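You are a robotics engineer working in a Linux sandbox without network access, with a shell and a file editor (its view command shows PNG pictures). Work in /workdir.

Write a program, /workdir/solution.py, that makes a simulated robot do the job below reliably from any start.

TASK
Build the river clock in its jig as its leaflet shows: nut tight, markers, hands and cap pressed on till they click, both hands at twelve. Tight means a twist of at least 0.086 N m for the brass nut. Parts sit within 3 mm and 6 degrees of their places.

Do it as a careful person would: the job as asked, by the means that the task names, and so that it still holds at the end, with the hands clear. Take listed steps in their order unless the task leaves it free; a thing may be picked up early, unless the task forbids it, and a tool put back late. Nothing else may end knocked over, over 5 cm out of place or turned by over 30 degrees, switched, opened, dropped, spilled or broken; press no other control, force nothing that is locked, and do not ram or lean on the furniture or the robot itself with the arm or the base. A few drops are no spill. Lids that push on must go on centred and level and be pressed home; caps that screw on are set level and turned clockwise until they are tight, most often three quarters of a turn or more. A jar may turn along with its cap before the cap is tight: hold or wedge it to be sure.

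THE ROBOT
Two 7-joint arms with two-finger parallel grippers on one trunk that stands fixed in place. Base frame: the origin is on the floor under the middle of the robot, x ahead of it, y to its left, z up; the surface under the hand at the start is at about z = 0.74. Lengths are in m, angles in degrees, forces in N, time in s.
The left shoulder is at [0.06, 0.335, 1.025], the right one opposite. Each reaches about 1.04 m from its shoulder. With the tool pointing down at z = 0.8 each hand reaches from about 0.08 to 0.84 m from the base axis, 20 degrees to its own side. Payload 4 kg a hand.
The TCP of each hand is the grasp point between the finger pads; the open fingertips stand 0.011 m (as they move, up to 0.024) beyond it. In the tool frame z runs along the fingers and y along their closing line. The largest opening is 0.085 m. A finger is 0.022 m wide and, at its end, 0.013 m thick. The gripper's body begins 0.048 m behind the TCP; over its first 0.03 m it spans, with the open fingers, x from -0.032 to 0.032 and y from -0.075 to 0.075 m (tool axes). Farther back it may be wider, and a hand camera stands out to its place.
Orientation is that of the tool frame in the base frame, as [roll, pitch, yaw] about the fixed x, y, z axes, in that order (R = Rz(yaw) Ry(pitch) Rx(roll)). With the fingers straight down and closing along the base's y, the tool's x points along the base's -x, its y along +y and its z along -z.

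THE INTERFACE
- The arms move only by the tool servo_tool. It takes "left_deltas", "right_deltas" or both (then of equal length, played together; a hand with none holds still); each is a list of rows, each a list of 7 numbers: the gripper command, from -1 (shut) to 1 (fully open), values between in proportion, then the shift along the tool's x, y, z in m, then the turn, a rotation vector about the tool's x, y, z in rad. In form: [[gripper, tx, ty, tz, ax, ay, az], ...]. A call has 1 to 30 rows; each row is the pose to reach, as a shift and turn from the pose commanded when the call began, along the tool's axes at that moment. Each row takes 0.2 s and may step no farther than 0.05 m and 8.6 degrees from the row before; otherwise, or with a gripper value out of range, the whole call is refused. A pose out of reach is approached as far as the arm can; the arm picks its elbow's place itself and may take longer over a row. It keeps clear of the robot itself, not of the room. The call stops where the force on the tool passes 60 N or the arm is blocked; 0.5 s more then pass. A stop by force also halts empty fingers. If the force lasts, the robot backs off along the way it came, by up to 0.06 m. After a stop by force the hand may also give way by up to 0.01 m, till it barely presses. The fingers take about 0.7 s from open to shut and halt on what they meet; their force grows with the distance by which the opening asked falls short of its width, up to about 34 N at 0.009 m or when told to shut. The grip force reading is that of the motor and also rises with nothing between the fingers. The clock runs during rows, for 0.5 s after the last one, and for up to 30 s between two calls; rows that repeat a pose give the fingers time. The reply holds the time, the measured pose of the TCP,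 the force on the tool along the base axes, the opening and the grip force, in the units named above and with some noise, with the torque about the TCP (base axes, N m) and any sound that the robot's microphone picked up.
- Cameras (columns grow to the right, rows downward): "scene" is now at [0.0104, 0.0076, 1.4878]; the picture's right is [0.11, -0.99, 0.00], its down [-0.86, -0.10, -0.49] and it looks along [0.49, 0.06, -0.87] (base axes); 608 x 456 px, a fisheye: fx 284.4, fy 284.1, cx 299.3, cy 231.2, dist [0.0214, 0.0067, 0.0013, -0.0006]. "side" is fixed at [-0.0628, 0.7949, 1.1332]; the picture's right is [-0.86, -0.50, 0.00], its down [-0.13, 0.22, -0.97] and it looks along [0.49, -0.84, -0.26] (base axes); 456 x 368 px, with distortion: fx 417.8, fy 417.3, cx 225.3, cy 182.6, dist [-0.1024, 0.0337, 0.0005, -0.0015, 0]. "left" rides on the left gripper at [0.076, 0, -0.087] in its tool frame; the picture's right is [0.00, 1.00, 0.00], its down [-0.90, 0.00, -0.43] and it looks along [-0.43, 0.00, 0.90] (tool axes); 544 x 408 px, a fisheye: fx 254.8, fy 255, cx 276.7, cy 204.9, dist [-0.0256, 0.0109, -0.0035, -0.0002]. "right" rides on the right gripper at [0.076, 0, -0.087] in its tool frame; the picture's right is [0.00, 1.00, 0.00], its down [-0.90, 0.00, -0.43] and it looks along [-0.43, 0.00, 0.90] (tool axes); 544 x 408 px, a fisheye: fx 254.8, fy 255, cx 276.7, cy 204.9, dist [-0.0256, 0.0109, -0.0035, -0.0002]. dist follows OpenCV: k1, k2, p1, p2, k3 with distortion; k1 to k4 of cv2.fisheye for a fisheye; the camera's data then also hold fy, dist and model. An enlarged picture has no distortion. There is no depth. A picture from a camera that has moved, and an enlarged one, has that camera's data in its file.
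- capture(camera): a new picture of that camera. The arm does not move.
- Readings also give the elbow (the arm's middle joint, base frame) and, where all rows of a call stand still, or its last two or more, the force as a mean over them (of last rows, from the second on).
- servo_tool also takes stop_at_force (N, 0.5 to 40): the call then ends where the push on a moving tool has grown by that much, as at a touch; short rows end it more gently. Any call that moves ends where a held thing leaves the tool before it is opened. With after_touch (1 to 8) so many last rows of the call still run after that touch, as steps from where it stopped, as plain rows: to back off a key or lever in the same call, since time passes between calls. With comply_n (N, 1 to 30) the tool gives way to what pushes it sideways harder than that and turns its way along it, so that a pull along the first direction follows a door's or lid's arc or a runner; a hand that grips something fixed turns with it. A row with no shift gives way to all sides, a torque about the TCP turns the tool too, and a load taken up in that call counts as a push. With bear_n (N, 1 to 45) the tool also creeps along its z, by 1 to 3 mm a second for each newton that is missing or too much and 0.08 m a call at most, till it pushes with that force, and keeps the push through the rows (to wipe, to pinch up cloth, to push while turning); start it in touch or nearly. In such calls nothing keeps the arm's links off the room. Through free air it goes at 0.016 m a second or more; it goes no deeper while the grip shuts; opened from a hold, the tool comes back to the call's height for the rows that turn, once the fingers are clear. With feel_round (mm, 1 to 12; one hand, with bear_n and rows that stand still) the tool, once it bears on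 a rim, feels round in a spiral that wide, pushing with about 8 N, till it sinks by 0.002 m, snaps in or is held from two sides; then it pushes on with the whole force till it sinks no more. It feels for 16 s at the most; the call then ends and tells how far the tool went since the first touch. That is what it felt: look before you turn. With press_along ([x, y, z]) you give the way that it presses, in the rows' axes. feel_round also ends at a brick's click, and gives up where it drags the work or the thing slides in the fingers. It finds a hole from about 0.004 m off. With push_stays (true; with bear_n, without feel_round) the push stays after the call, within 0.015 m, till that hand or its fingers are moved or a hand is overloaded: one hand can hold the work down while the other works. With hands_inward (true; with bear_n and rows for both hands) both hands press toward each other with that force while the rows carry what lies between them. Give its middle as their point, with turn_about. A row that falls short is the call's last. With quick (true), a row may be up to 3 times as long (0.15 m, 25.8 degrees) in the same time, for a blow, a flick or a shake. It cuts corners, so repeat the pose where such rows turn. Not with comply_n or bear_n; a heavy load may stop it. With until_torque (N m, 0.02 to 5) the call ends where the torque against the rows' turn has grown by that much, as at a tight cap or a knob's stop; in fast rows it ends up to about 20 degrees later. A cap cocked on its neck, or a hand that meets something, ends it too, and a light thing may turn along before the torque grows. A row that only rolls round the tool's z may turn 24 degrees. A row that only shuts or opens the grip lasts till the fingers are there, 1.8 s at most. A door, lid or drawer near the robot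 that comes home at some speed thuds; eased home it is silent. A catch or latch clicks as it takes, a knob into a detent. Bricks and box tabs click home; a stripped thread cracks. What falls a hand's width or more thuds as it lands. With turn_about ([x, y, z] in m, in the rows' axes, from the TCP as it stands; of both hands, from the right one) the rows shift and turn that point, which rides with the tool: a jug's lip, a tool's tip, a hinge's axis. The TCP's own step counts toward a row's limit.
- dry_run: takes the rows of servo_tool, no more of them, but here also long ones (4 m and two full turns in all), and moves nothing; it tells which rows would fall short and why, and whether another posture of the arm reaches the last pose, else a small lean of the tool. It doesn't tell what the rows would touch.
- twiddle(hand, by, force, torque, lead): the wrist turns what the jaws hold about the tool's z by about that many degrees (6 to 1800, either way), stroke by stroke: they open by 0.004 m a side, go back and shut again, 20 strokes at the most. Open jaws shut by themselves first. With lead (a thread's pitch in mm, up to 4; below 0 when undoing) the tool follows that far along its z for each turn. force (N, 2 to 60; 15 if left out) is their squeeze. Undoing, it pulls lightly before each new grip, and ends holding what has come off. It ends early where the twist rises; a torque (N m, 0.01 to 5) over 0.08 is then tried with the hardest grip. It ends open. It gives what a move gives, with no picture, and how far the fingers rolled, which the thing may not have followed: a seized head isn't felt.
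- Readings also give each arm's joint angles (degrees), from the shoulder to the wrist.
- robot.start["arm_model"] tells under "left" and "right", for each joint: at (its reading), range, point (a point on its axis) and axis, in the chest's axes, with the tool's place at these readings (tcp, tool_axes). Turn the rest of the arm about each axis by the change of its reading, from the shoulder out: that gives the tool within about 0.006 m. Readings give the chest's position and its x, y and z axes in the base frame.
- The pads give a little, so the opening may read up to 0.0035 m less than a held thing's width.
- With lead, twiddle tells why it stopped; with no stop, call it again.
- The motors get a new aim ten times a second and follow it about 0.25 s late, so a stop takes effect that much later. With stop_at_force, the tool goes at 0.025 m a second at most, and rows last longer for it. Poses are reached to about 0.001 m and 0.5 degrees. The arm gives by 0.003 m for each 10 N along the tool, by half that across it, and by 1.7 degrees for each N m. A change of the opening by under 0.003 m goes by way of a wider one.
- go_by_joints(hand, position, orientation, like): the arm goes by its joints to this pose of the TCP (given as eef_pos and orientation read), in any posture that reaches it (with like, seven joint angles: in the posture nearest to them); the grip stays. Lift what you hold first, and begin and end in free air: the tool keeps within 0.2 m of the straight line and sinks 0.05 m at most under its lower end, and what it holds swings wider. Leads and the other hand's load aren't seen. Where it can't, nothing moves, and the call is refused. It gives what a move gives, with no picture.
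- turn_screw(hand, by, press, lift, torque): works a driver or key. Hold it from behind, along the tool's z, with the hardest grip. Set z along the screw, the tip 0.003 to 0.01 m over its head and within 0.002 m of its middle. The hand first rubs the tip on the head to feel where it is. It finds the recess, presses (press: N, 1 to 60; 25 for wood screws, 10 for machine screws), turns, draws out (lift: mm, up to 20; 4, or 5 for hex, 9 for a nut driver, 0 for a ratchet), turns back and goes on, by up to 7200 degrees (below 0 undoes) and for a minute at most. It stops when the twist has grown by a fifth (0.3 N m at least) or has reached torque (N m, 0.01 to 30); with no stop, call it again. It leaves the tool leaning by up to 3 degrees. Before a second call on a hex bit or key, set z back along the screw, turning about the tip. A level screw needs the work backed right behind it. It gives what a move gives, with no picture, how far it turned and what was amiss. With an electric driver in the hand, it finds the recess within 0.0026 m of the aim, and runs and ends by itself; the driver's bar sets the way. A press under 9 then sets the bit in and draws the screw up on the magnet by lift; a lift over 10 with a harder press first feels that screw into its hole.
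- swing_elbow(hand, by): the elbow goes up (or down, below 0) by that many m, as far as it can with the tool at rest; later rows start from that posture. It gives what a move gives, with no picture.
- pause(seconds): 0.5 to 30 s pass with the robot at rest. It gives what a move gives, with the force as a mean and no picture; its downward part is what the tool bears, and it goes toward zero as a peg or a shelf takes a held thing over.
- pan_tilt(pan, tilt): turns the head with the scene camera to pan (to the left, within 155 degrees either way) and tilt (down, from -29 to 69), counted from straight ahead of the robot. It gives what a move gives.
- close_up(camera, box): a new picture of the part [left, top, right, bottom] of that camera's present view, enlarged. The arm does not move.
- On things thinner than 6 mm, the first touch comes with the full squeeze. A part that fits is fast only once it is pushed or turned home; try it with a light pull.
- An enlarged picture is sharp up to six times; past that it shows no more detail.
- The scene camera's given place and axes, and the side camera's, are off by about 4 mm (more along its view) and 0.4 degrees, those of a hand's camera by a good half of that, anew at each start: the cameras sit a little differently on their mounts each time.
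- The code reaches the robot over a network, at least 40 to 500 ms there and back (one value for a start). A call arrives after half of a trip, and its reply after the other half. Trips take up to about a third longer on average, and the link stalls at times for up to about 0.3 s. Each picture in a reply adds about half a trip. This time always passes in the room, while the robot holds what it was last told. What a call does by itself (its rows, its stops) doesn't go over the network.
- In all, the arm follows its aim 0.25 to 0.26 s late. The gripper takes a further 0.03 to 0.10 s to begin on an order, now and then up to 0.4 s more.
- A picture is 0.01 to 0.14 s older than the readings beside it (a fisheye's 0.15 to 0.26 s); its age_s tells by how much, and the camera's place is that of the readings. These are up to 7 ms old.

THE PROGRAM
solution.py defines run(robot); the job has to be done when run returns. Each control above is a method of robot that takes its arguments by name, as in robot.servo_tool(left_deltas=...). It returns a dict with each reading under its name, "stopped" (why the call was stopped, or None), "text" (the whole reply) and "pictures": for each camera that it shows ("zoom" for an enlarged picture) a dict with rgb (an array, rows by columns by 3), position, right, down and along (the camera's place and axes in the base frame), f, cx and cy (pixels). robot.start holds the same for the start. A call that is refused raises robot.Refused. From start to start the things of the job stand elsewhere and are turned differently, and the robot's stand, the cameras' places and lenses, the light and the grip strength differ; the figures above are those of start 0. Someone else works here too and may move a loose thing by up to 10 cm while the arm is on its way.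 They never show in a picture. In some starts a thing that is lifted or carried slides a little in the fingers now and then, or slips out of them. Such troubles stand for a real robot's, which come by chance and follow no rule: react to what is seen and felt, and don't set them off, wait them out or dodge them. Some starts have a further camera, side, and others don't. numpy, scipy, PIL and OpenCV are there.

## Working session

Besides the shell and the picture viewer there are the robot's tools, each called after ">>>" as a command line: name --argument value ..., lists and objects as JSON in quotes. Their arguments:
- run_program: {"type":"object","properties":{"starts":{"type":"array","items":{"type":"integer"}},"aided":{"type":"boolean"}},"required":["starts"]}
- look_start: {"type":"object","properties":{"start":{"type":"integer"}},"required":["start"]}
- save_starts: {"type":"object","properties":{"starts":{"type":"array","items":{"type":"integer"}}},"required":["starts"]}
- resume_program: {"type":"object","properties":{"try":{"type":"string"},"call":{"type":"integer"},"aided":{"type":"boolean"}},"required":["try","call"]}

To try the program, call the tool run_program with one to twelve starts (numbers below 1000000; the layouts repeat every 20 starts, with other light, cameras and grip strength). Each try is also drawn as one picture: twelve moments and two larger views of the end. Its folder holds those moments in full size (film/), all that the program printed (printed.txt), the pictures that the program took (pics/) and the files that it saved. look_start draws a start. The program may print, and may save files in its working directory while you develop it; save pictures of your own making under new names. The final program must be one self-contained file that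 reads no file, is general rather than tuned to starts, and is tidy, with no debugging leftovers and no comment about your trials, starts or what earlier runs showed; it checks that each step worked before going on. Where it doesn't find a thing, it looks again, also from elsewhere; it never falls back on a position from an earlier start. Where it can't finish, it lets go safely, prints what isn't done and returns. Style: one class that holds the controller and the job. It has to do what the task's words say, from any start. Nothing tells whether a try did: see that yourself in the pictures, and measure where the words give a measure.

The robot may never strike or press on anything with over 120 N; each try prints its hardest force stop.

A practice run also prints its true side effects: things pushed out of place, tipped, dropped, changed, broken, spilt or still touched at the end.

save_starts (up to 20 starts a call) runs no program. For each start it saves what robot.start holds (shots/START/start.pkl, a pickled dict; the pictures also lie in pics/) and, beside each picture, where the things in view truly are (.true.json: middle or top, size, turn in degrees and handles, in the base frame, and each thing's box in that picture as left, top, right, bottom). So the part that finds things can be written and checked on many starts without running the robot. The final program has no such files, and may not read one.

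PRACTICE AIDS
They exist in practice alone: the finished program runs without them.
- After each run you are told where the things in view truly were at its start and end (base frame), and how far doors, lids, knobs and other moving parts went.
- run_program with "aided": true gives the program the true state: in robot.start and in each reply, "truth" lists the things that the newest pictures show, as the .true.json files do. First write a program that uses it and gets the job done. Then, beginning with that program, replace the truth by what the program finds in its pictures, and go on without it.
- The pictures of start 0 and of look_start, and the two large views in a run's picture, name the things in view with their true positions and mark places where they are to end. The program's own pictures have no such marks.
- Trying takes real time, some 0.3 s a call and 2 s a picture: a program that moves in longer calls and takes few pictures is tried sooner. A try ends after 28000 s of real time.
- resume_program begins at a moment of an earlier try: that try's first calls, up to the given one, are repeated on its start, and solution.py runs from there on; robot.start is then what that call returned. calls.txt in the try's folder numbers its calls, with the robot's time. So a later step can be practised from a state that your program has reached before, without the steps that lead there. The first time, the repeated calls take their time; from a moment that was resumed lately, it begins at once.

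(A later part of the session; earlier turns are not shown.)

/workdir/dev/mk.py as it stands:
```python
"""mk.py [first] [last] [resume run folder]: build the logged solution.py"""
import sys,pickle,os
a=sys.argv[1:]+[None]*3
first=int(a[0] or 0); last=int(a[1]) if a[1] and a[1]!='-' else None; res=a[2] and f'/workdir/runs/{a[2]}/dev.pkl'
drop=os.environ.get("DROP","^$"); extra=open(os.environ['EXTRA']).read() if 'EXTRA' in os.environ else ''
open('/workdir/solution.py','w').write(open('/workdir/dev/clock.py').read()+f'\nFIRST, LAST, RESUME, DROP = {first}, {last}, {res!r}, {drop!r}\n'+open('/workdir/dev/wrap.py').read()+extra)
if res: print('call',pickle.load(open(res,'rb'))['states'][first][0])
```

```bash
cd /workdir && sed -n 950,1370p dev/clock.py
```

```text
        yield self.head_views()
        side = np.sign(PARKING[hand][1])
        yield [self.look_down(hand, np.array([x, 0.05 + side * y, TRAY]), 0.38, 0.2)
               for x, y in ((0.4, 0.25), (0.57, 0.25), (0.57, 0.03), (0.4, 0.03))]

    def rounds(self):
        """Views that can be repeated: the head's, then what the dial hides from the head."""
        self.gap["right"] = 0.03
        yield self.head_views()
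        for offset in ((0.06, -0.24, 0.33), (0.15, 0, 0.33)):
            eye = self.jig[:3] + offset
            yield [self.look_from("right", eye, 0, at(eye - [0.06, 0, 0], TRAY), 0.22)]

    # --- The jig and the movement ----------------------------------------------------------------

    def prepare(self):
        """Bring the arms clear of the room and of the head's view, and find the jig."""
        for hand, place in PARKING.items():
            self.call("go_by_joints", hand=hand, position=list(place),
                      orientation=[180, 0, INWARD[hand]], like=ELBOW_UP)
            self.aim[hand] = self.pose(hand)
        self.call("pan_tilt", pan=6, tilt=58)
        self.lens["scene"] = self.call("capture", camera="scene")["pictures"]["scene"]
        for views in self.surveys("left"):
            rough = spot_jig(views) if views else None
            if rough is None:
                continue
            self.look_down("left", at(rough, POCKET), 0.217, 0.12)
            self.calibrate("left")
            view = self.look("left", at(rough, POCKET), 0.12)
            self.jig, score = fit(view, jig_outline(), rough, [0.025, 0.025, 0, 5], 3 * MM)
            if score > 0.6 * FOUND:
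                if views is self.views:
                    self.camera_shift["scene"] += (self.jig - rough)[:3]
                    for view in views:
                        view.origin = view.origin + (self.jig - rough)[:3]
                return
        raise RuntimeError("it isn't to be seen")

    def movement_grip(self, movement, dial):
        """The yaw, width and fingertip height of a grip that has room round the movement."""
        def room(yaw):
            ends = [movement[:3] + reach * toward(yaw + 90) for reach in np.linspace(-.06, .06, 7)]
            return min(min(apart(end, dial) - DIAL_RADIUS - 0.02,
                           outside(yawed(-self.jig[3]).apply(end - self.jig[:3]),
                                   (-0.1, -0.085), (0.08, 0.085))) for end in ends)

        for yaw in wrap(movement[3], 90) + np.array([-90, 0]):
            if room(yaw) > 0 or movement[2] > BENCH + MM:
                return yaw, CASE_WIDTH, movement[2] + CASE_HEIGHT / 2
        return wrap(bearing(movement - dial) + 90, 180) - 90, BUSH_WIDTH, BENCH + 22 * MM

    def fetch_movement(self):
        """Lift the movement from wherever it stands; return that place."""
        for views in self.surveys("left"):
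            dial = spot_dial(views)
            if dial is None:
                continue
            movement = spot_movement(views, [(dial, DIAL_RADIUS - 0.02),
                                             (at(self.jig, POCKET + 3 * MM), 0.03)])
            if movement is None:
                continue
            self.views = []
            yaw, width, z = self.movement_grip(movement, dial)
            self.travel("left", movement[:3] + 0.1 * UP, tool(yaw), width + 0.019)
            view = self.look("left", movement[:3] + CASE_HEIGHT * UP, 0.06)
            movement, score = fit_solid(view, case_outline, movement, [0.012, 0.012, 0, 9], 2 * MM)
            if score < 1.2 * FOUND:
                continue
            if width == CASE_WIDTH:
                yaw += wrap(movement[3] - yaw, 90)
            if not self.settle("left", at(movement, z + fingertip(width)), tool(yaw),
                               [(movement[:3] + 0.09 * UP, tool(yaw))], stop_at_force=8):
                raise RuntimeError("the fingers met something on their way down")
            self.take("left", width)
            self.shift("left", 0.022 * UP, step=5 * MM)
            overhang = DIAL_RADIUS + 0.05 - apart(movement, dial)
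            if overhang > 0 and movement[2] < BENCH + MM:
                self.shift("left", overhang * toward(bearing(movement - dial)), step=0.01)
            return movement[:3]
        raise RuntimeError("it isn't to be seen")

    def set_movement(self):
        """Put the movement into its pocket. Only a grip taken on the bench is surely level."""
        self.put_back("left")
        taken = self.fetch_movement()
        (place, turn), gap = self.taken_from["left"]
        drop = place[2] - taken[2]
        if taken[2] > BENCH + MM and self.vacated is not None:
            self.taken_from["left"] = ((self.vacated + (drop - 3 * MM) * UP, turn), gap)
            raise RuntimeError("it has to be gripped anew on the bench")
        self.vacated, yaw = taken, yaw_of(turn)
        over = at(self.jig, POSTS + 0.02 + drop)
        self.bring("left", over, tool(yaw + wrap(self.jig[3] - yaw, 90)), over[2])
        self.settle("left", at(self.jig, POCKET + 0.018 + drop))
        self.lower("left", at(self.jig, POCKET + drop), 2.5 * MM, 6)
        self.grip("left", gap - 7 * MM)
        self.park("left")

    def check_movement(self):
        self.look_down("right", at(self.jig, POCKET), 0.217, 0.12)
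        self.calibrate("right")
        view = self.look("right", at(self.jig, POCKET + CASE_HEIGHT), 0.05)
        movement, score = fit_solid(view, case_outline, [*at(self.jig, POCKET), self.jig[3]],
                                    [8 * MM, 8 * MM, 0, 10], 2 * MM)
        if score < FOUND or apart(movement, self.jig) > 4.5 * MM:
            raise RuntimeError("it isn't in the pocket")
        self.axis = movement[:3]
        self.reference = [next(self.rounds())]

    # --- The dial --------------------------------------------------------------------------------

    def clasp_side(self, dial):
        """Where the right hand is to bear on the rim, as an angle from twelve o'clock.

        Both hands must keep off the flat and the jig's posts, and within the arms' reach.
        """
        def cost(side):
            fingers = yawed(-self.jig[3]).apply(
                dial[:3] + 0.115 * toward(dial[3] + side) - self.jig[:3])
            room = apart(np.abs(fingers), (49.5 * MM, 49.5 * MM))
            return abs(side + dial[3] + 105) + abs(side + 90) / 2 + 3000 * max(0, 0.06 - room)

        return min(range(-130, -49, 5), key=cost)

    def clasp_pose(self, hand, clasp):
        """The pose of a tool whose open fingers lean against the dial's rim.

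        clasp: x and y of the dial, height of the fingertips, bearing of the right hand and
        distance of the fingertips from the middle
        """
        side = clasp[3] + 180 * (hand == "left")
        turn = tool(side + 180) * Rotation.from_euler("y", CLASP_LEAN, degrees=True)
        tips = clasp[:3] + clasp[4] * toward(side)
        return tips - turn.apply([11 * MM, 0, fingertip(CLASP_GAP)]), turn

    def carry(self, clasps):
        """Lead both hands through clasps."""
        for first in range(0, len(clasps), 30):
            leg = clasps[first:first + 30]
            paths = {hand: [self.clasp_pose(hand, clasp) for clasp in leg] for hand in PARKING}
            reply = self.call("servo_tool", **self.rows("left", paths["left"]),
                              **self.rows("right", paths["right"]))
            if reply["stopped"] or "out of reach" in reply["text"]:
                self.aim = {hand: self.pose(hand) for hand in PARKING}
                raise RuntimeError(f"both arms: {reply['stopped'] or 'out of reach'}")
            self.aim = {hand: paths[hand][-1] for hand in PARKING}
            self.clasp = leg[-1]

    def carry_by(self, step, x=0, y=0, z=0, yaw=0, reach=0):
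        """Move both hands as one and let them come to rest."""
        change = np.array([x, y, z, yaw, reach])
        count = int(np.linalg.norm(change * [1, 1, 1, 0.002, 1]) / step) + 1
        shares = [*np.arange(1, count + 1) / count, 1, 1]
        self.carry([self.clasp + share * change for share in shares])

    def squeeze(self):
        """Bring the hands together until they press on the rim with the right force."""
        for _ in range(8):
            push = np.subtract(self.state["right_ft_force"], self.state["left_ft_force"]) / 2
            missing = CLASP_FORCE - push @ toward(self.clasp[3])
            if abs(missing) < 2.5:
                return
            self.carry_by(1.5 * MM, reach=-np.clip(missing * 0.6 * MM, -3 * MM, 4 * MM))
        raise RuntimeError("the hands don't get hold of it")

    def unclasp(self):
        """Part the hands and lift them. The robot halts once it notices that the dial is gone."""
        for _ in range(3):
            with suppress(RuntimeError):
                self.carry_by(1.5 * MM, reach=DIAL_RADIUS + 8 * MM - self.clasp[4])
                break
        self.carry_by(8 * MM, z=CRUISE - self.clasp[2])
        self.clasp = None

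    def fetch_dial(self):
        """Clasp the dial between both hands; return its pose."""
        for views in self.surveys("left"):
            dial = spot_dial(views)
            if dial is None:
                continue
            self.park("right")
            view = self.look_down("left", dial[:3], 0.217, 0.115, CLASP_GAP)
            dial, score = fit_dial(view, dial[:3], 0.015)
            if score < FOUND:
                continue
            dial[3] = wrap(dial[3])
            self.clasp = np.array([*at(dial, CRUISE), dial[3] + self.clasp_side(dial),
                                   DIAL_RADIUS + 6 * MM])
            for hand in PARKING:
                self.gap[hand] = CLASP_GAP
                self.rise(hand, CRUISE)
                self.settle(hand, *self.clasp_pose(hand, self.clasp))
            tips = max(dial[2] - DIAL_THICKNESS - 6 * MM, BENCH + 11 * MM)
            self.carry_by(0.02, z=dial[2] + 0.02 - CRUISE)
            if apart(self.see_dial(dial, 0.015), dial) > 4.5 * MM:
                raise RuntimeError("it has been moved")
            self.carry_by(5 * MM, z=tips - self.clasp[2])
            self.carry_by(2 * MM, reach=-0.012)
            self.squeeze()
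            return dial
        raise RuntimeError("it isn't to be seen")

    def carry_dial(self, dial, goal):
        """Lift the dial higher than the shaft and carry it over a goal; return its pose."""
        over = np.array([*at(goal, SHAFT_TIP + 0.015 + DIAL_THICKNESS), goal[3]])
        x, y, z, yaw = over - dial
        self.carry_by(4 * MM, z=z)
        self.squeeze()
        self.carry_by(0.01, x, y, yaw=yaw)
        return self.see_dial(over, 0.015)

    def see_dial(self, guess, span):
        """The pose of the dial between the hands."""
        view = self.look("right", guess[:3], 0.13)
        dial, _ = fit(view, dial_outline(), guess, [span, span, 0.012, 6], 3 * MM)
        dial, score = fit(view, dial_outline(), dial, [2 * MM, 2 * MM, 4 * MM, 2], MM)
        if score < 0.5 * FOUND:
            raise RuntimeError("it isn't seen between the hands")
        return dial

    def align_dial(self, dial):
        """Carry the dial over the shaft and turn it like the jig; return its pose."""
        dial = self.carry_dial(dial, [*self.axis, self.jig[3]])
        for _ in range(4):
            x, y, _ = self.axis - dial[:3]
            yaw = self.jig[3] - dial[3]
            if np.hypot(x, y) < MM and abs(yaw) < 0.7:
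                break
            self.carry_by(2 * MM, x, y, yaw=yaw)
            dial = self.see_dial(dial + [x, y, 0, yaw], 4 * MM)
        return dial

    def sway_down(self, depth, width, twist):
        """Lower the dial while it sways through its place from all sides and turns to and fro."""
        rows = np.arange(1, 31 if width else 13)
        swing = np.sin(rows * np.pi / 3)
        self.carry([self.clasp + [*at(width * out * toward(6 * row), -depth * row / len(rows)),
                                  twist * out, 0] for row, out in zip(rows, swing)])

    def lower_dial(self, dial):
        """Bring the dial down, clear of the pins; return its pose and whether it found the thread."""
        step = THREAD_TOP + DIAL_THICKNESS
        self.carry_by(2 * MM, z=step + 5 * MM - dial[2])
        dial[2], held_up, threaded = step + 5 * MM, False, False
        while dial[2] > FACE + 3 * MM and dial[2] - self.clasp[2] < DIAL_THICKNESS + 0.02:
            depth = min(0.011, dial[2] - FACE + 2 * MM)
            self.sway_down(depth, 3 * MM * (held_up or not threaded), threaded)
            before, dial = dial[2], dial - [0, 0, depth, 0]
            with suppress(RuntimeError):
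                dial = self.see_dial(dial + [0, 0, depth / 2, 0], 3 * MM)
            held_up = before - dial[2] < depth / 2
            if not threaded and dial[2] < step - 3 * MM:
                self.carry_by(MM, *PIN_ROOM * toward(self.jig[3])[:2])
                threaded = True
        return dial, threaded

    def set_dial(self):
        try:
            home = self.fetch_dial()
            dial, threaded = self.lower_dial(self.align_dial(home))
            if not threaded:
                dial = self.carry_dial(dial, home)
                self.carry_by(3 * MM, z=max(home[2] - dial[2], BENCH + 0.012 - self.clasp[2]))
                raise RuntimeError("it didn't go down to its seat")
        finally:
            if self.clasp is not None:
                self.unclasp()
        self.park("left")

    def nudge_dial(self):
        """Press the dial's flat side down and away from the pins, on which it may have caught."""
        way = toward(self.jig[3])
        self.travel("right", at(self.axis, FACE + 0.025 + fingertip(0)) - 0.042 * way, tool(90), 0)
        self.probe("right", 0.027, 3)
        place, turn = self.aim["right"]
        self.follow("right", [(place + row * 0.2 * MM * way, turn) for row in range(20)], bear_n=8)
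        self.anchor("right", self.pose("right")[0])

    def check_dial(self, marked=False):
        if self.failures and self.twelve is None:
            self.nudge_dial()
        view = self.look_down("right", at(self.axis, FACE), 0.217, 0.115, 0.03)
        dial, score = fit(view, dial_outline(marked), [*at(self.axis, FACE), self.jig[3]],
                          [6 * MM, 6 * MM, 4 * MM, 10], 2 * MM)
        if (score < FOUND or apart(dial, self.axis) > 4 * MM or abs(dial[2] - FACE) > 3 * MM
                or abs(dial[3] - self.jig[3]) > 5.5):
            raise RuntimeError("the dial doesn't sit right in the jig")
        if self.twelve is None:
            self.reference = list(self.rounds())
        self.axis, self.twelve = at((self.axis + dial[:3]) / 2, FACE), dial[3]

    # --- Fetching a small part -------------------------------------------------------------------

    def guesses(self, part):
        """Rough poses of a part on its tray, from ever newer looks at the bench."""
        for number, views in enumerate(self.surveys("right")):
            if number == 0 and self.failures:
                continue
            if number or not self.stock:
                self.stock, self.trays = spot_parts(views, self.loose), spot_trays(views)
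            for index, (kind, pose) in enumerate(self.stock):
                if kind is part:
                    del self.stock[index]
                    self.home = pose[:3]
                    yield pose
                    break

    def see(self, part, guess, span, turn):
        """The pose of an upright small part near a guess, its score and the view."""
        guess = np.array(guess)
        view = self.look("right", guess[:3] + part.middle[0] * toward(guess[3]),
                         0.04 + part.middle[0] / 2)
        return *fit_solid(view, partial(part_outline, part), guess,
                          [span, span, 0, turn if part.blade.size else 0], 1.5 * MM), view

    def pinch(self, part):
        """Take a washer that lies flat, with a light grip and the tips pressed on the ground."""
        self.bear("right", 8)
        self.shift("right", -3.5 * MM * UP)
        self.take("right", shut=2 * part.radius - 7 * MM)

    def grasp(self, part, guess, play=0.011):
        """Grip an upright part near a guess; False if it isn't there."""
        width = 2 * part.radius
        self.travel("right", guess[:3] + 0.055 * UP, tool(guess[3]), width + play)
        pose, score, view = self.see(part, guess, 0.01, 12)
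        face = project(view, placed(arc(0.75 * part.radius, part.wall), pose[None])[:, :, 0])
        face = cv2.remap(view.rgb, face, None, cv2.INTER_LINEAR)
        if score < FOUND or tray_green(face).mean() > 0.6:
            return False
        self.colours[id(part)] += part_palette(view, part, pose)
        place = pose[:3] + (part.bite + fingertip(width)) * UP
        if self.descend(place, tool(pose[3])):
            self.take("right", width)
        elif self.height("right") > place[2] - min(part.bite, 0) + 2.5 * MM:
            raise RuntimeError("the fingers met something on their way down")
        elif part.thin:
            turn = tool(pose[3], PINCH_LEAN)
            corner = turn.apply([-7 * MM, 0, fingertip(width)])
            self.anchor("right", place + 0.012 * UP)
            self.settle("right", pose[:3] + 4 * MM * UP - corner, turn)
            self.pinch(part)
        else:
            self.take("right", width)
        self.note_held(pose[:3])
        self.misses = []
        return True

    def note_held(self, origin):
        tcp, turn = self.pose("right")
        self.in_hand = turn.inv().apply(origin - tcp) * [1, 0, 1]
        self.lifted, self.laid = True, None

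    def obtain(self, part, target):
        """Get a part into the fingers; False if it turns out to be on its target already."""
        if self.clicks:
            return False
        if not self.lifted and self.failures < 2:
            if any(self.grasp(part, guess) for guess in self.guesses(part)):
                return True
        return self.retrieve(part, target)

    # --- A small part that has gone astray -------------------------------------------------------

    def obstacles(self):
        """What stands on the bench by now."""
        def on_jig(x, y):
            return self.jig[:3] + yawed(self.jig[3]).apply([x, y, 0]) * MM

        blocks = [block(on_jig(-9.5, 0), TRAY, half=(90 * MM, 85 * MM), yaw=self.jig[3]),
                  block(self.jig, POCKET + 5 * MM, half=(38 * MM, 38 * MM), yaw=self.jig[3]),
                  block(self.jig, RUBBER.seat, half=(28 * MM, 28 * MM), yaw=self.jig[3]),
                  block(self.axis, SHAFT_TIP, BUSH_WIDTH / 2, bottom=RUBBER.seat), *self.trays]
        blocks += [block(on_jig(x, y), POSTS, 7 * MM) for x in (-49.5, 49.5) for y in (-49.5, 49.5)]
        blocks += [block(on_jig(-84, y), POSTS + 11 * MM, 5 * MM) for y in (-26, 26)]
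        blocks += [part_block(part, pose) for part, pose in self.stock + self.mounted]
        if self.twelve is not None:
            blocks.append(block(self.axis, FACE, DIAL_RADIUS, bottom=FACE - DIAL_THICKNESS))
        return blocks

    def ground(self, point):
        """The height of what lies under a point."""
        return max([BENCH] + [one.top for one in self.obstacles()
                              if beside(one, point) < 0 and one.top < point[2] + 3 * MM])

    def follow_trays(self, part):
        """Take stock anew, less a part that is astray, if the head sees that a tray has moved."""
        before, self.trays = self.trays, spot_trays(self.views)
        if len(before) != len(self.trays) or any(
                apart(old.centre, new.centre) > 6 * MM for old, new in zip(before, self.trays)):
            self.stock = spot_parts(self.views, without(self.loose, part))

    def sightings(self, part, seat):
        """Rough places where the middle of a part may have come to lie, the likeliest first."""
        if self.laid is not None:
            yield self.laid
        home = seat if self.home is None else self.home + part.middle
        way = np.linspace(home, seat, 20)
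        for number, (earlier, views) in enumerate(zip(self.reference, self.rounds())):
            if number == 0:
                self.follow_trays(part)
            places, obstacles, shade = [], self.obstacles(), tray_shade(views)
            for view, before in zip(views, earlier):
                for blob in spot_changes(view, before, self.mounted + self.stock):
                    heights = np.arange(SHAFT_TIP, BENCH, -MM)[:, None]
                    sight = through(view.origin, blob.centre, heights)
                    free = np.cumsum(overlap(obstacles, sight) > 0) == 0
                    place = sight[max(0, free.sum() - 7)]
                    astray = min(apart(place, one) for one in way) / 0.03
                    places.append((astray + unlikeness(part, blob, shade, 10), place))
            places.sort(key=lambda pair: pair[0])
            yield from (place for doubt, place in places[:3] if doubt < 6)
            if number == 0:
                yield from (seat + part.entry / 2 * UP, home)
            yield from (place for _, place in places[:6])

    def examine(self, part, guess, known):
        """Look at a place from two sides, clear of the dial, and fit a part to what is there."""
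        def stations(way, near):
            eyes = [at(guess, CRUISE - CAMERA_PLACE[2]) + reach * toward(way)
```

```bash
cd /workdir && sed -n 1370,1770p dev/clock.py
```

```text
            eyes = [at(guess, CRUISE - CAMERA_PLACE[2]) + reach * toward(way)
                    for reach in (near, near + 0.13)]
            return [(eye, (way + 90) % 180) for eye in eyes]

        def cost(option):
            total = option[1] / 10 + abs(wrap(option[0] - 60 * self.examined)) / 1e5
            for eye, yaw in stations(*option):
                total += outside(eye, (0.33, -0.25), (0.6, 0.3))
                total += strain(eye - tool(yaw).apply(CAMERA_PLACE), tool(yaw)) * 5 * MM
                total += sum(max(0, DIAL_RADIUS + 0.015 - apart(through(eye, guess, z), self.axis))
                             for z in (FACE - DIAL_THICKNESS, FACE)
                             if z > guess[2] + 0.01 and self.twelve is not None)
            return total

        option = min(itertools.product(range(0, 360, 30), (-0.05, 0, 0.05, 0.1)), key=cost)
        self.examined += 1
        views = [self.look_from("right", eye, yaw, guess, 0.04 + part.middle[0], 0.03)
                 for eye, yaw in stations(*option)]
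        colours = self.colours[id(part)]
        return fit_tumbled(views, part, colours / max(colours.sum(), 1), guess, known)

    def search(self, part, target):
        """How and where a part lies."""
        seat, seen = target[:3] + yawed(target[3]).apply(part.middle), []
        for guess in self.sightings(part, seat):
            if all(np.linalg.norm(guess - other) > 8 * MM for other in seen):
                seen.append(guess)
                known = self.stock + self.mounted * (apart(guess, seat) > 8 * MM)
                found = self.examine(part, guess, known)
                below = apart(found.origin, target) < 4 * MM and found.origin[2] < part.seat - 5 * MM
                if found.score > FOUND and not below:
                    self.laid = found.middle
                    return found
        self.laid = None
        raise RuntimeError("it isn't to be seen")

    def grips(self, part, found):
        """Ways to take a part; the cheapest let the tool stand it up by a change of its lean."""
        head = found.origin + part.wall / 2 * found.up
        under = part.wall / 2 * abs(found.up[2]) + part.radius * np.hypot(*found.up[:2])
        ground = self.ground(found.middle)
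        aloft = head[2] - under - ground > 4 * MM
        floor = head[2] - under - MM if aloft else ground
        above = max(head[2] - floor, under)
        most, stands = 25 if part.blade.size else MOST_LEAN, found.up[2] > STANDS
        for turned, lean, aside, play in itertools.product(
                range(0, 360, 15), range(-40, 51, 10), np.arange(-7, 8, 3.5) * MM, (0.011, 0.006)):
            yaw = 45 + wrap(found.yaw + turned - 45)
            sin, cos = np.sin(np.radians(lean)), np.cos(np.radians(lean))
            depth = (above - 11 * MM * abs(sin) - aside * sin) / cos
            turn = tool(yaw, lean)
            up = turn.inv().apply(found.up)
            upright = np.degrees(np.arctan2(up[0], -up[2]))
            later = np.clip(upright, LEAST_LEAN, most) if abs(up[1]) < 0.6 else 0
            plain = lean == 0 and abs(aside) < MM
            if part.blade.size:
                askew = abs(np.sin(np.radians(turned))) + (90 < turned < 270) / 8
                plain = plain and turned == 0
            elif stands:
                askew = abs(np.cos(np.radians(turned))) * np.hypot(*found.up[:2]) / 4
            else:
                askew = min(abs(up[1]), 0.5)
            width = max(2 * part.radius, (part.top + part.stem) * abs(up[1]))
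            cost = (150 * askew + min(abs(upright - later), 30 + abs(upright - later) / 3)
                    + abs(lean) / 3 + abs(yaw - 90) / 30 + abs(aside) / MM + 15 * (play < 0.01)
                    + 30 * (stands and not plain) + 40 * max(0, min(3 * MM, under / 2) - depth) / MM)
            yield SimpleNamespace(
                cost=cost, turn=turn, yaw=yaw, later=later, aloft=aloft, plain=plain, width=width,
                play=play, tips=at(head, floor + above) - turn.apply([aside, 0, -depth]))

    def plan_grip(self, part, found):
        """The best grip for which the gripper has room all the way in and the arm has reach."""
        obstacles, best = self.obstacles() + KEEP_OUT, None
        for grip in sorted(self.grips(part, found), key=lambda grip: grip.cost):
            if best and grip.cost > best.cost:
                break
            back = grip.turn.apply(-UP)
            way = grip.tips + np.array([min(out, 0.07) * back + max(0, out - 0.07) * UP
                                        for out in np.arange(0, 0.13, 0.014)])
            hull = way[:, None] + grip.turn.apply(gripper_hull(grip.width + grip.play))
            tcps = [way[0] + 0.024 * back, at(way[-1] + 0.024 * back, CRUISE)]
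            grip.cost += (40 * max(0, overlap(obstacles, hull, 2.5 * MM).max() / MM - 1)
                          + 2 * overlap(obstacles, hull[0], 8 * MM).max() / MM
                          + 6 * max(strain(tcp, grip.turn) for tcp in tcps)
                          + 50 * sum(apart(miss.tips, grip.tips) < 0.01
                                     and abs(wrap(miss.yaw - grip.yaw, 180)) < 10
                                     for miss in self.misses))
            if best is None or grip.cost < best.cost:
                best = grip
        return best

    def comes_loose(self, way):
        """Draw what the fingers hold a little way, and ease it back unless it comes freely."""
        start = self.pose("right")[0]
        self.anchor("right", start)
        self.shift("right", 3 * MM * way, MM)
        pull = -(self.call("pause", seconds=1)["right_ft_force"] @ way)
        if not self.holds("right"):
            raise RuntimeError("it slipped out of the fingers")
        if pull > 1.3:
            self.move("right", start, step=MM)
        return pull <= 1.3

    def pick_up(self, part, found, grip):
        """Take a part however it lies; False if a light pull doesn't move it."""
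        back = grip.turn.apply(-UP)
        place = grip.tips + fingertip(2 * part.radius) * back
        self.travel("right", place + 0.07 * back, grip.turn, grip.width + grip.play)
        try:
            if self.move("right", place + 0.012 * back, step=5 * MM, stop_at_force=4):
                self.move("right", place - 3 * MM * back * (not grip.aloft), step=2 * MM,
                          stop_at_force=4)
            if (self.pose("right")[0] - place) @ back > 5 * MM:
                raise RuntimeError("the fingers met something on their way down")
            self.pinch(part) if part.thin and not grip.aloft else self.take("right")
            self.note_held(found.origin)
            free = self.state["right_opening"] < grip.width + 2.5 * MM and self.comes_loose(back)
            if not free:
                self.grip("right", grip.width + grip.play)
            return free
        finally:
            self.move("right", place + 0.07 * back, step=0.01)

    def lay_down(self, part, lean=0):
        """Set the held part down, with the tool at a lean, on a flat place that has room."""
        if part is RUBBER:
            rest = self.jig[:3] + yawed(self.jig[3]).apply([-0.08, JIG_BERTH, 0])
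        elif part.blade.size and self.trays:
            rest = at(self.trays[0].centre, self.trays[0].top)
        else:
            rest = at(self.axis, FACE) + 0.043 * toward(self.twelve - 45)
        turn = tool(60 if part is RUBBER else LEAN_YAW, lean)
        self.travel("right", rest + (part.stem + 0.018) * UP - turn.apply(self.in_hand), turn)
        if not self.holds("right"):
            raise RuntimeError("it slipped out of the fingers")
        self.probe("right", 0.035, 3, 1.5 * MM)
        self.grip("right", self.state["right_opening"] + 0.01)
        self.shift("right", turn.apply(-0.025 * UP) + 0.02 * UP, 6 * MM)
        self.laid, self.misses = rest + 7 * MM * UP + turn.apply([part.middle[0], 0, 0]), []

    def retrieve(self, part, target):
        """Find a part again, stand it up and grip it; False if it is on its target."""
        if self.holds("right"):
            self.lay_down(part)
        elif part.thin and self.laid is None and self.see_seated(part, target) is not None:
            return False
        for _ in range(4):
            found = self.search(part, target)
            upright = found.up[2] > STANDS
            arrived = ((upright or part.stem) and apart(found.origin, target) < 3.5 * MM
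                       and found.origin[2] - part.seat < MM + (not part.thin) * part.entry + 2 * MM)
            grip = self.plan_grip(part, found)
            self.misses.append(grip)
            if arrived and len(self.misses) == 1:
                return False
            levels = [self.ground(found.middle) + part.stem]
            levels += [TRAY for tray in self.trays if beside(tray, found.origin) < 0]
            level = min(levels, key=lambda z: abs(z - found.origin[2] - MM))
            if (upright and grip.plain and abs(level - found.origin[2]) < 6 * MM
                    and (part.thin or len(self.misses) < 4)
                    and self.grasp(part, np.r_[at(found.origin, level), grip.yaw], grip.play)):
                return True
            if self.pick_up(part, found, grip):
                self.lay_down(part, grip.later)
            elif arrived:
                return False
        raise RuntimeError("it won't stand up")

    # --- Setting the small parts -----------------------------------------------------------------

    def straighten(self, part, target):
        """Turn a held clock hand to its target's yaw; return a part's offset and a view of it."""
        tcp, turn = self.pose("right")
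        offset = turn.apply(self.in_hand)
        held, score, view = self.see(part, [*(tcp + offset), yaw_of(turn)], 3 * MM, 15)
        if score > FOUND:
            offset = held[:3] - view.tcp
        if part.blade.size:
            self.move("right", self.aim["right"][0],
                      yawed(wrap(target[3] - held[3])) * turn if score > FOUND else tool(target[3]))
        return offset, view

    def offer(self, part, target):
        """Carry the held part over its target; return the TCP's place for its seat, and a view."""
        turn = tool(target[3], lean_of(self.aim["right"][1]))
        offset = turn.apply(self.in_hand)
        drop = -offset[2]
        self.bring("right", at(target, SHAFT_TIP + 0.012 + part.stem) - offset, turn,
                   TRAY + 0.014 + max(part.stem, -part.bite / 2) + drop)
        if part.stem:
            self.settle("right", at(target, FACE + 0.012 + part.stem + drop))
        if not self.holds("right", 2 * part.radius):
            raise RuntimeError("it slipped out of the fingers")
        offset, view = self.straighten(part, target)
        return at(target[:3] - offset, part.seat + drop), view

    def release(self, part):
        self.grip("right", 2 * part.radius + 5.5 * MM)
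        self.laid = None

    def see_seated(self, part, target, turn=12):
        """The pose of a part on the shaft as seen from above, or None if it isn't there."""
        gap, over = 2 * part.radius + 0.02, at(target, SHAFT_TIP + 0.035)
        if apart(self.aim["right"][0], target) > 0.01:
            self.travel("right", over, tool(target[3]), gap)
        else:
            self.rise("right", SHAFT_TIP + 0.03)
            self.gap["right"] = gap
            self.settle("right", over, tool(target[3]) if part.blade.size else None)
        pose, score, view = self.see(part, target, 4 * MM, turn)
        # A part that sits too high seems to lie farther from the camera.
        near = apart(pose, target[:3] + MM * toward(bearing(view.origin - target[:3]))) < 3.6 * MM
        return pose if score > 0.6 * FOUND and near else None

    def confirm(self, part, target, turn=12):
        pose = self.see_seated(part, target, turn)
        if pose is None:
            raise RuntimeError("it doesn't sit on the shaft")
        self.axis = at(self.axis + (pose[:3] - self.axis) / 3, self.axis[2])
        return pose

    def note_set(self, part, pose):
        self.loose = without(self.loose, part)
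        self.mounted.append((part, pose))

    def on_shaft(self, part, yaw):
        return np.r_[at(self.axis, part.seat), yaw]

    def set_washer(self, part):
        target = self.on_shaft(part, 90)
        if self.obtain(part, target):
            self.lower("right", self.offer(part, target)[0], part.entry)
            self.release(part)
        self.confirm(part, target)
        self.note_set(part, target)

    def start_thread(self, target):
        """Put the held nut on its thread and give it a first turn."""
        self.lower("right", self.offer(NUT, target)[0], NUT.entry)
        if self.height("right") > NUT.seat + 5.5 * MM + self.in_hand[2]:
            self.bear("right", 5, feel_round=3)
        place, turn = self.aim["right"]
        self.follow("right", line("right", [(place, turn), (place, tool(target[3] - 140))], MM),
                    bear_n=4)
        self.anchor("right", self.pose("right")[0])
        self.grip("right", 2 * NUT.radius + 8 * MM)

    def set_nut(self):
        target = self.on_shaft(NUT, 130)
        height = NUT.seat + 3 * MM + fingertip(2 * NUT.radius)
        if self.obtain(NUT, target):
            self.start_thread(target)
        else:
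            self.travel("right", at(target, height), tool(target[3] - 140), 2 * NUT.radius + 8 * MM)
        for _ in range(9):
            self.aim["right"] = (self.aim["right"][0], tool(target[3] - 140))
            self.anchor("right", at((self.pose("right")[0] + target[:3]) / 2, height))
            reply = self.call("twiddle", hand="right", by=360, force=15, torque=NUT_TORQUE,
                              lead=NUT_LEAD)
            self.aim["right"], self.gap["right"] = self.pose("right"), self.state["right_opening"]
            if "rose to the torque" in reply["text"]:
                break
            if abs(self.gap["right"] - 2 * NUT.radius - 8 * MM) > 4 * MM:
                raise RuntimeError("the fingers lost it")
        else:
            raise RuntimeError("it doesn't come tight")
        self.confirm(NUT, target)
        self.note_set(NUT, target)

    def push(self):
        """Press on, yielding sideways, unless the part has clicked."""
        if not self.clicks:
            self.bear("right", PRESS_FORCE + 3 * min(self.failures, 4), comply_n=1.5)

    def insert(self, part, place, force=3):
        """Press the held part home and let go of it. A grip across the first frees a jam."""
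        self.lower("right", place, part.entry, force)
        self.push()
        for turn in (-90, 90):
            if not (self.clicks or self.holds("right")):
                raise RuntimeError("it slipped out of the fingers")
            if not (self.clicks or part.blade.size):
                self.release(part)
                self.move("right", self.aim["right"][0], yawed(turn) * self.aim["right"][1])
                self.take("right")
                self.push()
        self.release(part)

    def press(self, part, target):
        """Press a part home with the fingertips, unless it has clicked."""
        if not self.clicks:
            gap = 2 * part.bore + MM if part.bore else 0
            seated = part.seat + part.top + fingertip(gap)
            self.travel("right", at(target, seated + 0.014), tool(target[3]), gap)
            if not self.probe("right", 0.017, 3, 1.5 * MM):
                raise RuntimeError("it isn't in its place")
            self.push()
            if not self.clicks and abs(self.height("right") - seated) > MM:
                raise RuntimeError("it didn't click")
            self.clicks += 1

    def set_marker(self, hour):
        part = marker(hour)
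        hole = np.r_[at(self.axis + HOUR_RADIUS * toward(self.twelve - 30 * hour), FACE), 90]
        if self.obtain(part, hole):
            place, view = self.offer(part, hole)
            seen, score = fit(view, arc(hole_radius(hour), 0), hole, [4 * MM, 4 * MM, 0, 0], MM)
            if score > FOUND:
                place += (seen - hole)[:3]
                self.twelve += wrap(bearing(seen[:3] - self.axis) - bearing(hole[:3] - self.axis)) / 2
            self.insert(part, place)
        self.press(part, hole)
        self.note_set(part, hole)

    def twelve_on_shaft(self, part):
        return self.on_shaft(part, (self.jig[3] + self.twelve) / 2)

    def turn_to_twelve(self, part, slack):
        """Turn a clock hand on its shaft until it points to twelve."""
        target = self.twelve_on_shaft(part)
        for _ in range(4):
            pose = self.confirm(part, target, 180)
            pose[3] = wrap(pose[3])
            if abs(pose[3] - target[3]) < slack:
                return
            if self.grasp(part, pose + [0, 0, 1.5 * MM, 0]):
                self.straighten(part, target)
                self.release(part)
        raise RuntimeError("it doesn't point to twelve")

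    def set_hand(self, part):
        target = self.twelve_on_shaft(part)
        if self.obtain(part, target):
            self.insert(part, self.offer(part, target)[0], 5)
        self.press(part, target)
        self.turn_to_twelve(part, 2.5)
        self.note_set(part, target)

    def set_cap(self):
        target = self.on_shaft(CAP, 90)
        if self.obtain(CAP, target):
            self.insert(CAP, self.offer(CAP, target)[0])
        self.press(CAP, target)
        self.confirm(CAP, target)
        self.note_set(CAP, target)

    # --- The job ---------------------------------------------------------------------------------

    def steps(self):
        return [
            ("finding the jig", self.prepare),
            ("movement", self.set_movement),
            ("movement check", self.check_movement),
            ("rubber washer", partial(self.set_washer, RUBBER)),
            ("dial", self.set_dial),
            ("dial check", self.check_dial),
            ("steel washer", partial(self.set_washer, STEEL)),
            ("nut", self.set_nut),
            ("dial check", self.check_dial),
            *((f"marker {hour}", partial(self.set_marker, hour))
              for hour in (12, 3, 6, 9, 4, 5, 7, 8, 10, 11, 1, 2)),
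            ("dial check", partial(self.check_dial, True)),
            ("hour hand", partial(self.set_hand, HOUR)),
            ("minute hand", partial(self.set_hand, MINUTE)),
            ("cap", self.set_cap),
            ("hand check", partial(self.turn_to_twelve, MINUTE, 4)),
        ]

    def attempt(self, name, step):
        """Do a step, anew if it goes wrong; whether it worked."""
        self.begin_step()
        for _ in range(TRIES):
            try:
                step()
                return True
            except (RuntimeError, self.robot.Refused) as trouble:
                print(f"{name}: {trouble}")
                self.failures += 1
        return False

    def clear_away(self, hand):
        self.put_back(hand)
        self.park(hand)

    def build(self):
        steps = self.steps()
        while steps and self.attempt(*steps[0]):
            steps.pop(0)
        for hand in ("right", "left"):
            self.attempt(f"clearing the {hand} hand", partial(self.clear_away, hand))
        if steps:
            print("Not done:", ", ".join(name for name, _ in steps))
        else:
            print("The clock is built.")


def run(robot):
    ClockBuilder(robot).build()
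```

```bash
cd /workdir && ls runs | sed 's/.*start//' | sort -n | uniq | tr '\n' ' '; ls runs | tail -12; python3 dev/mk.py 0 - && python3 -m py_compile solution.py && cat dev/tr.sh; df -h /workdir | tail -1
```

```text
0 1 2 3 4 5 6 7 8 9 10 11 12 13 14 15 16 17 18 19 045_start5
045_start7
045_start8
045_start9
046_start10
046_start11
046_start12
046_start13
046_start14
046_start15
046_start16
046_start17
#!/bin/bash
# tr.sh run first_step last_step [width]
sed -n "/== step $2 /,/== step $3 /p" /workdir/runs/$1/trace.txt | sed 's/_c<//; s/stopped in row/row/; s/(right hand)://; s/the right tool went since the first touch/went/; s/ 180.0,/ 180,/; s/RuntimeError//' | grep -v -E "CHANGES|park|^[0-9]+ t[0-9.]+ (rise|anchor|lean)[ <]|settle[<a-z_]* r \[[-0-9. ]* 9[0-9][0-9]\.[0-9]\]" | cut -c1-${4:-150}
/dev/vda        252G  2.2G   79G   3% /
```

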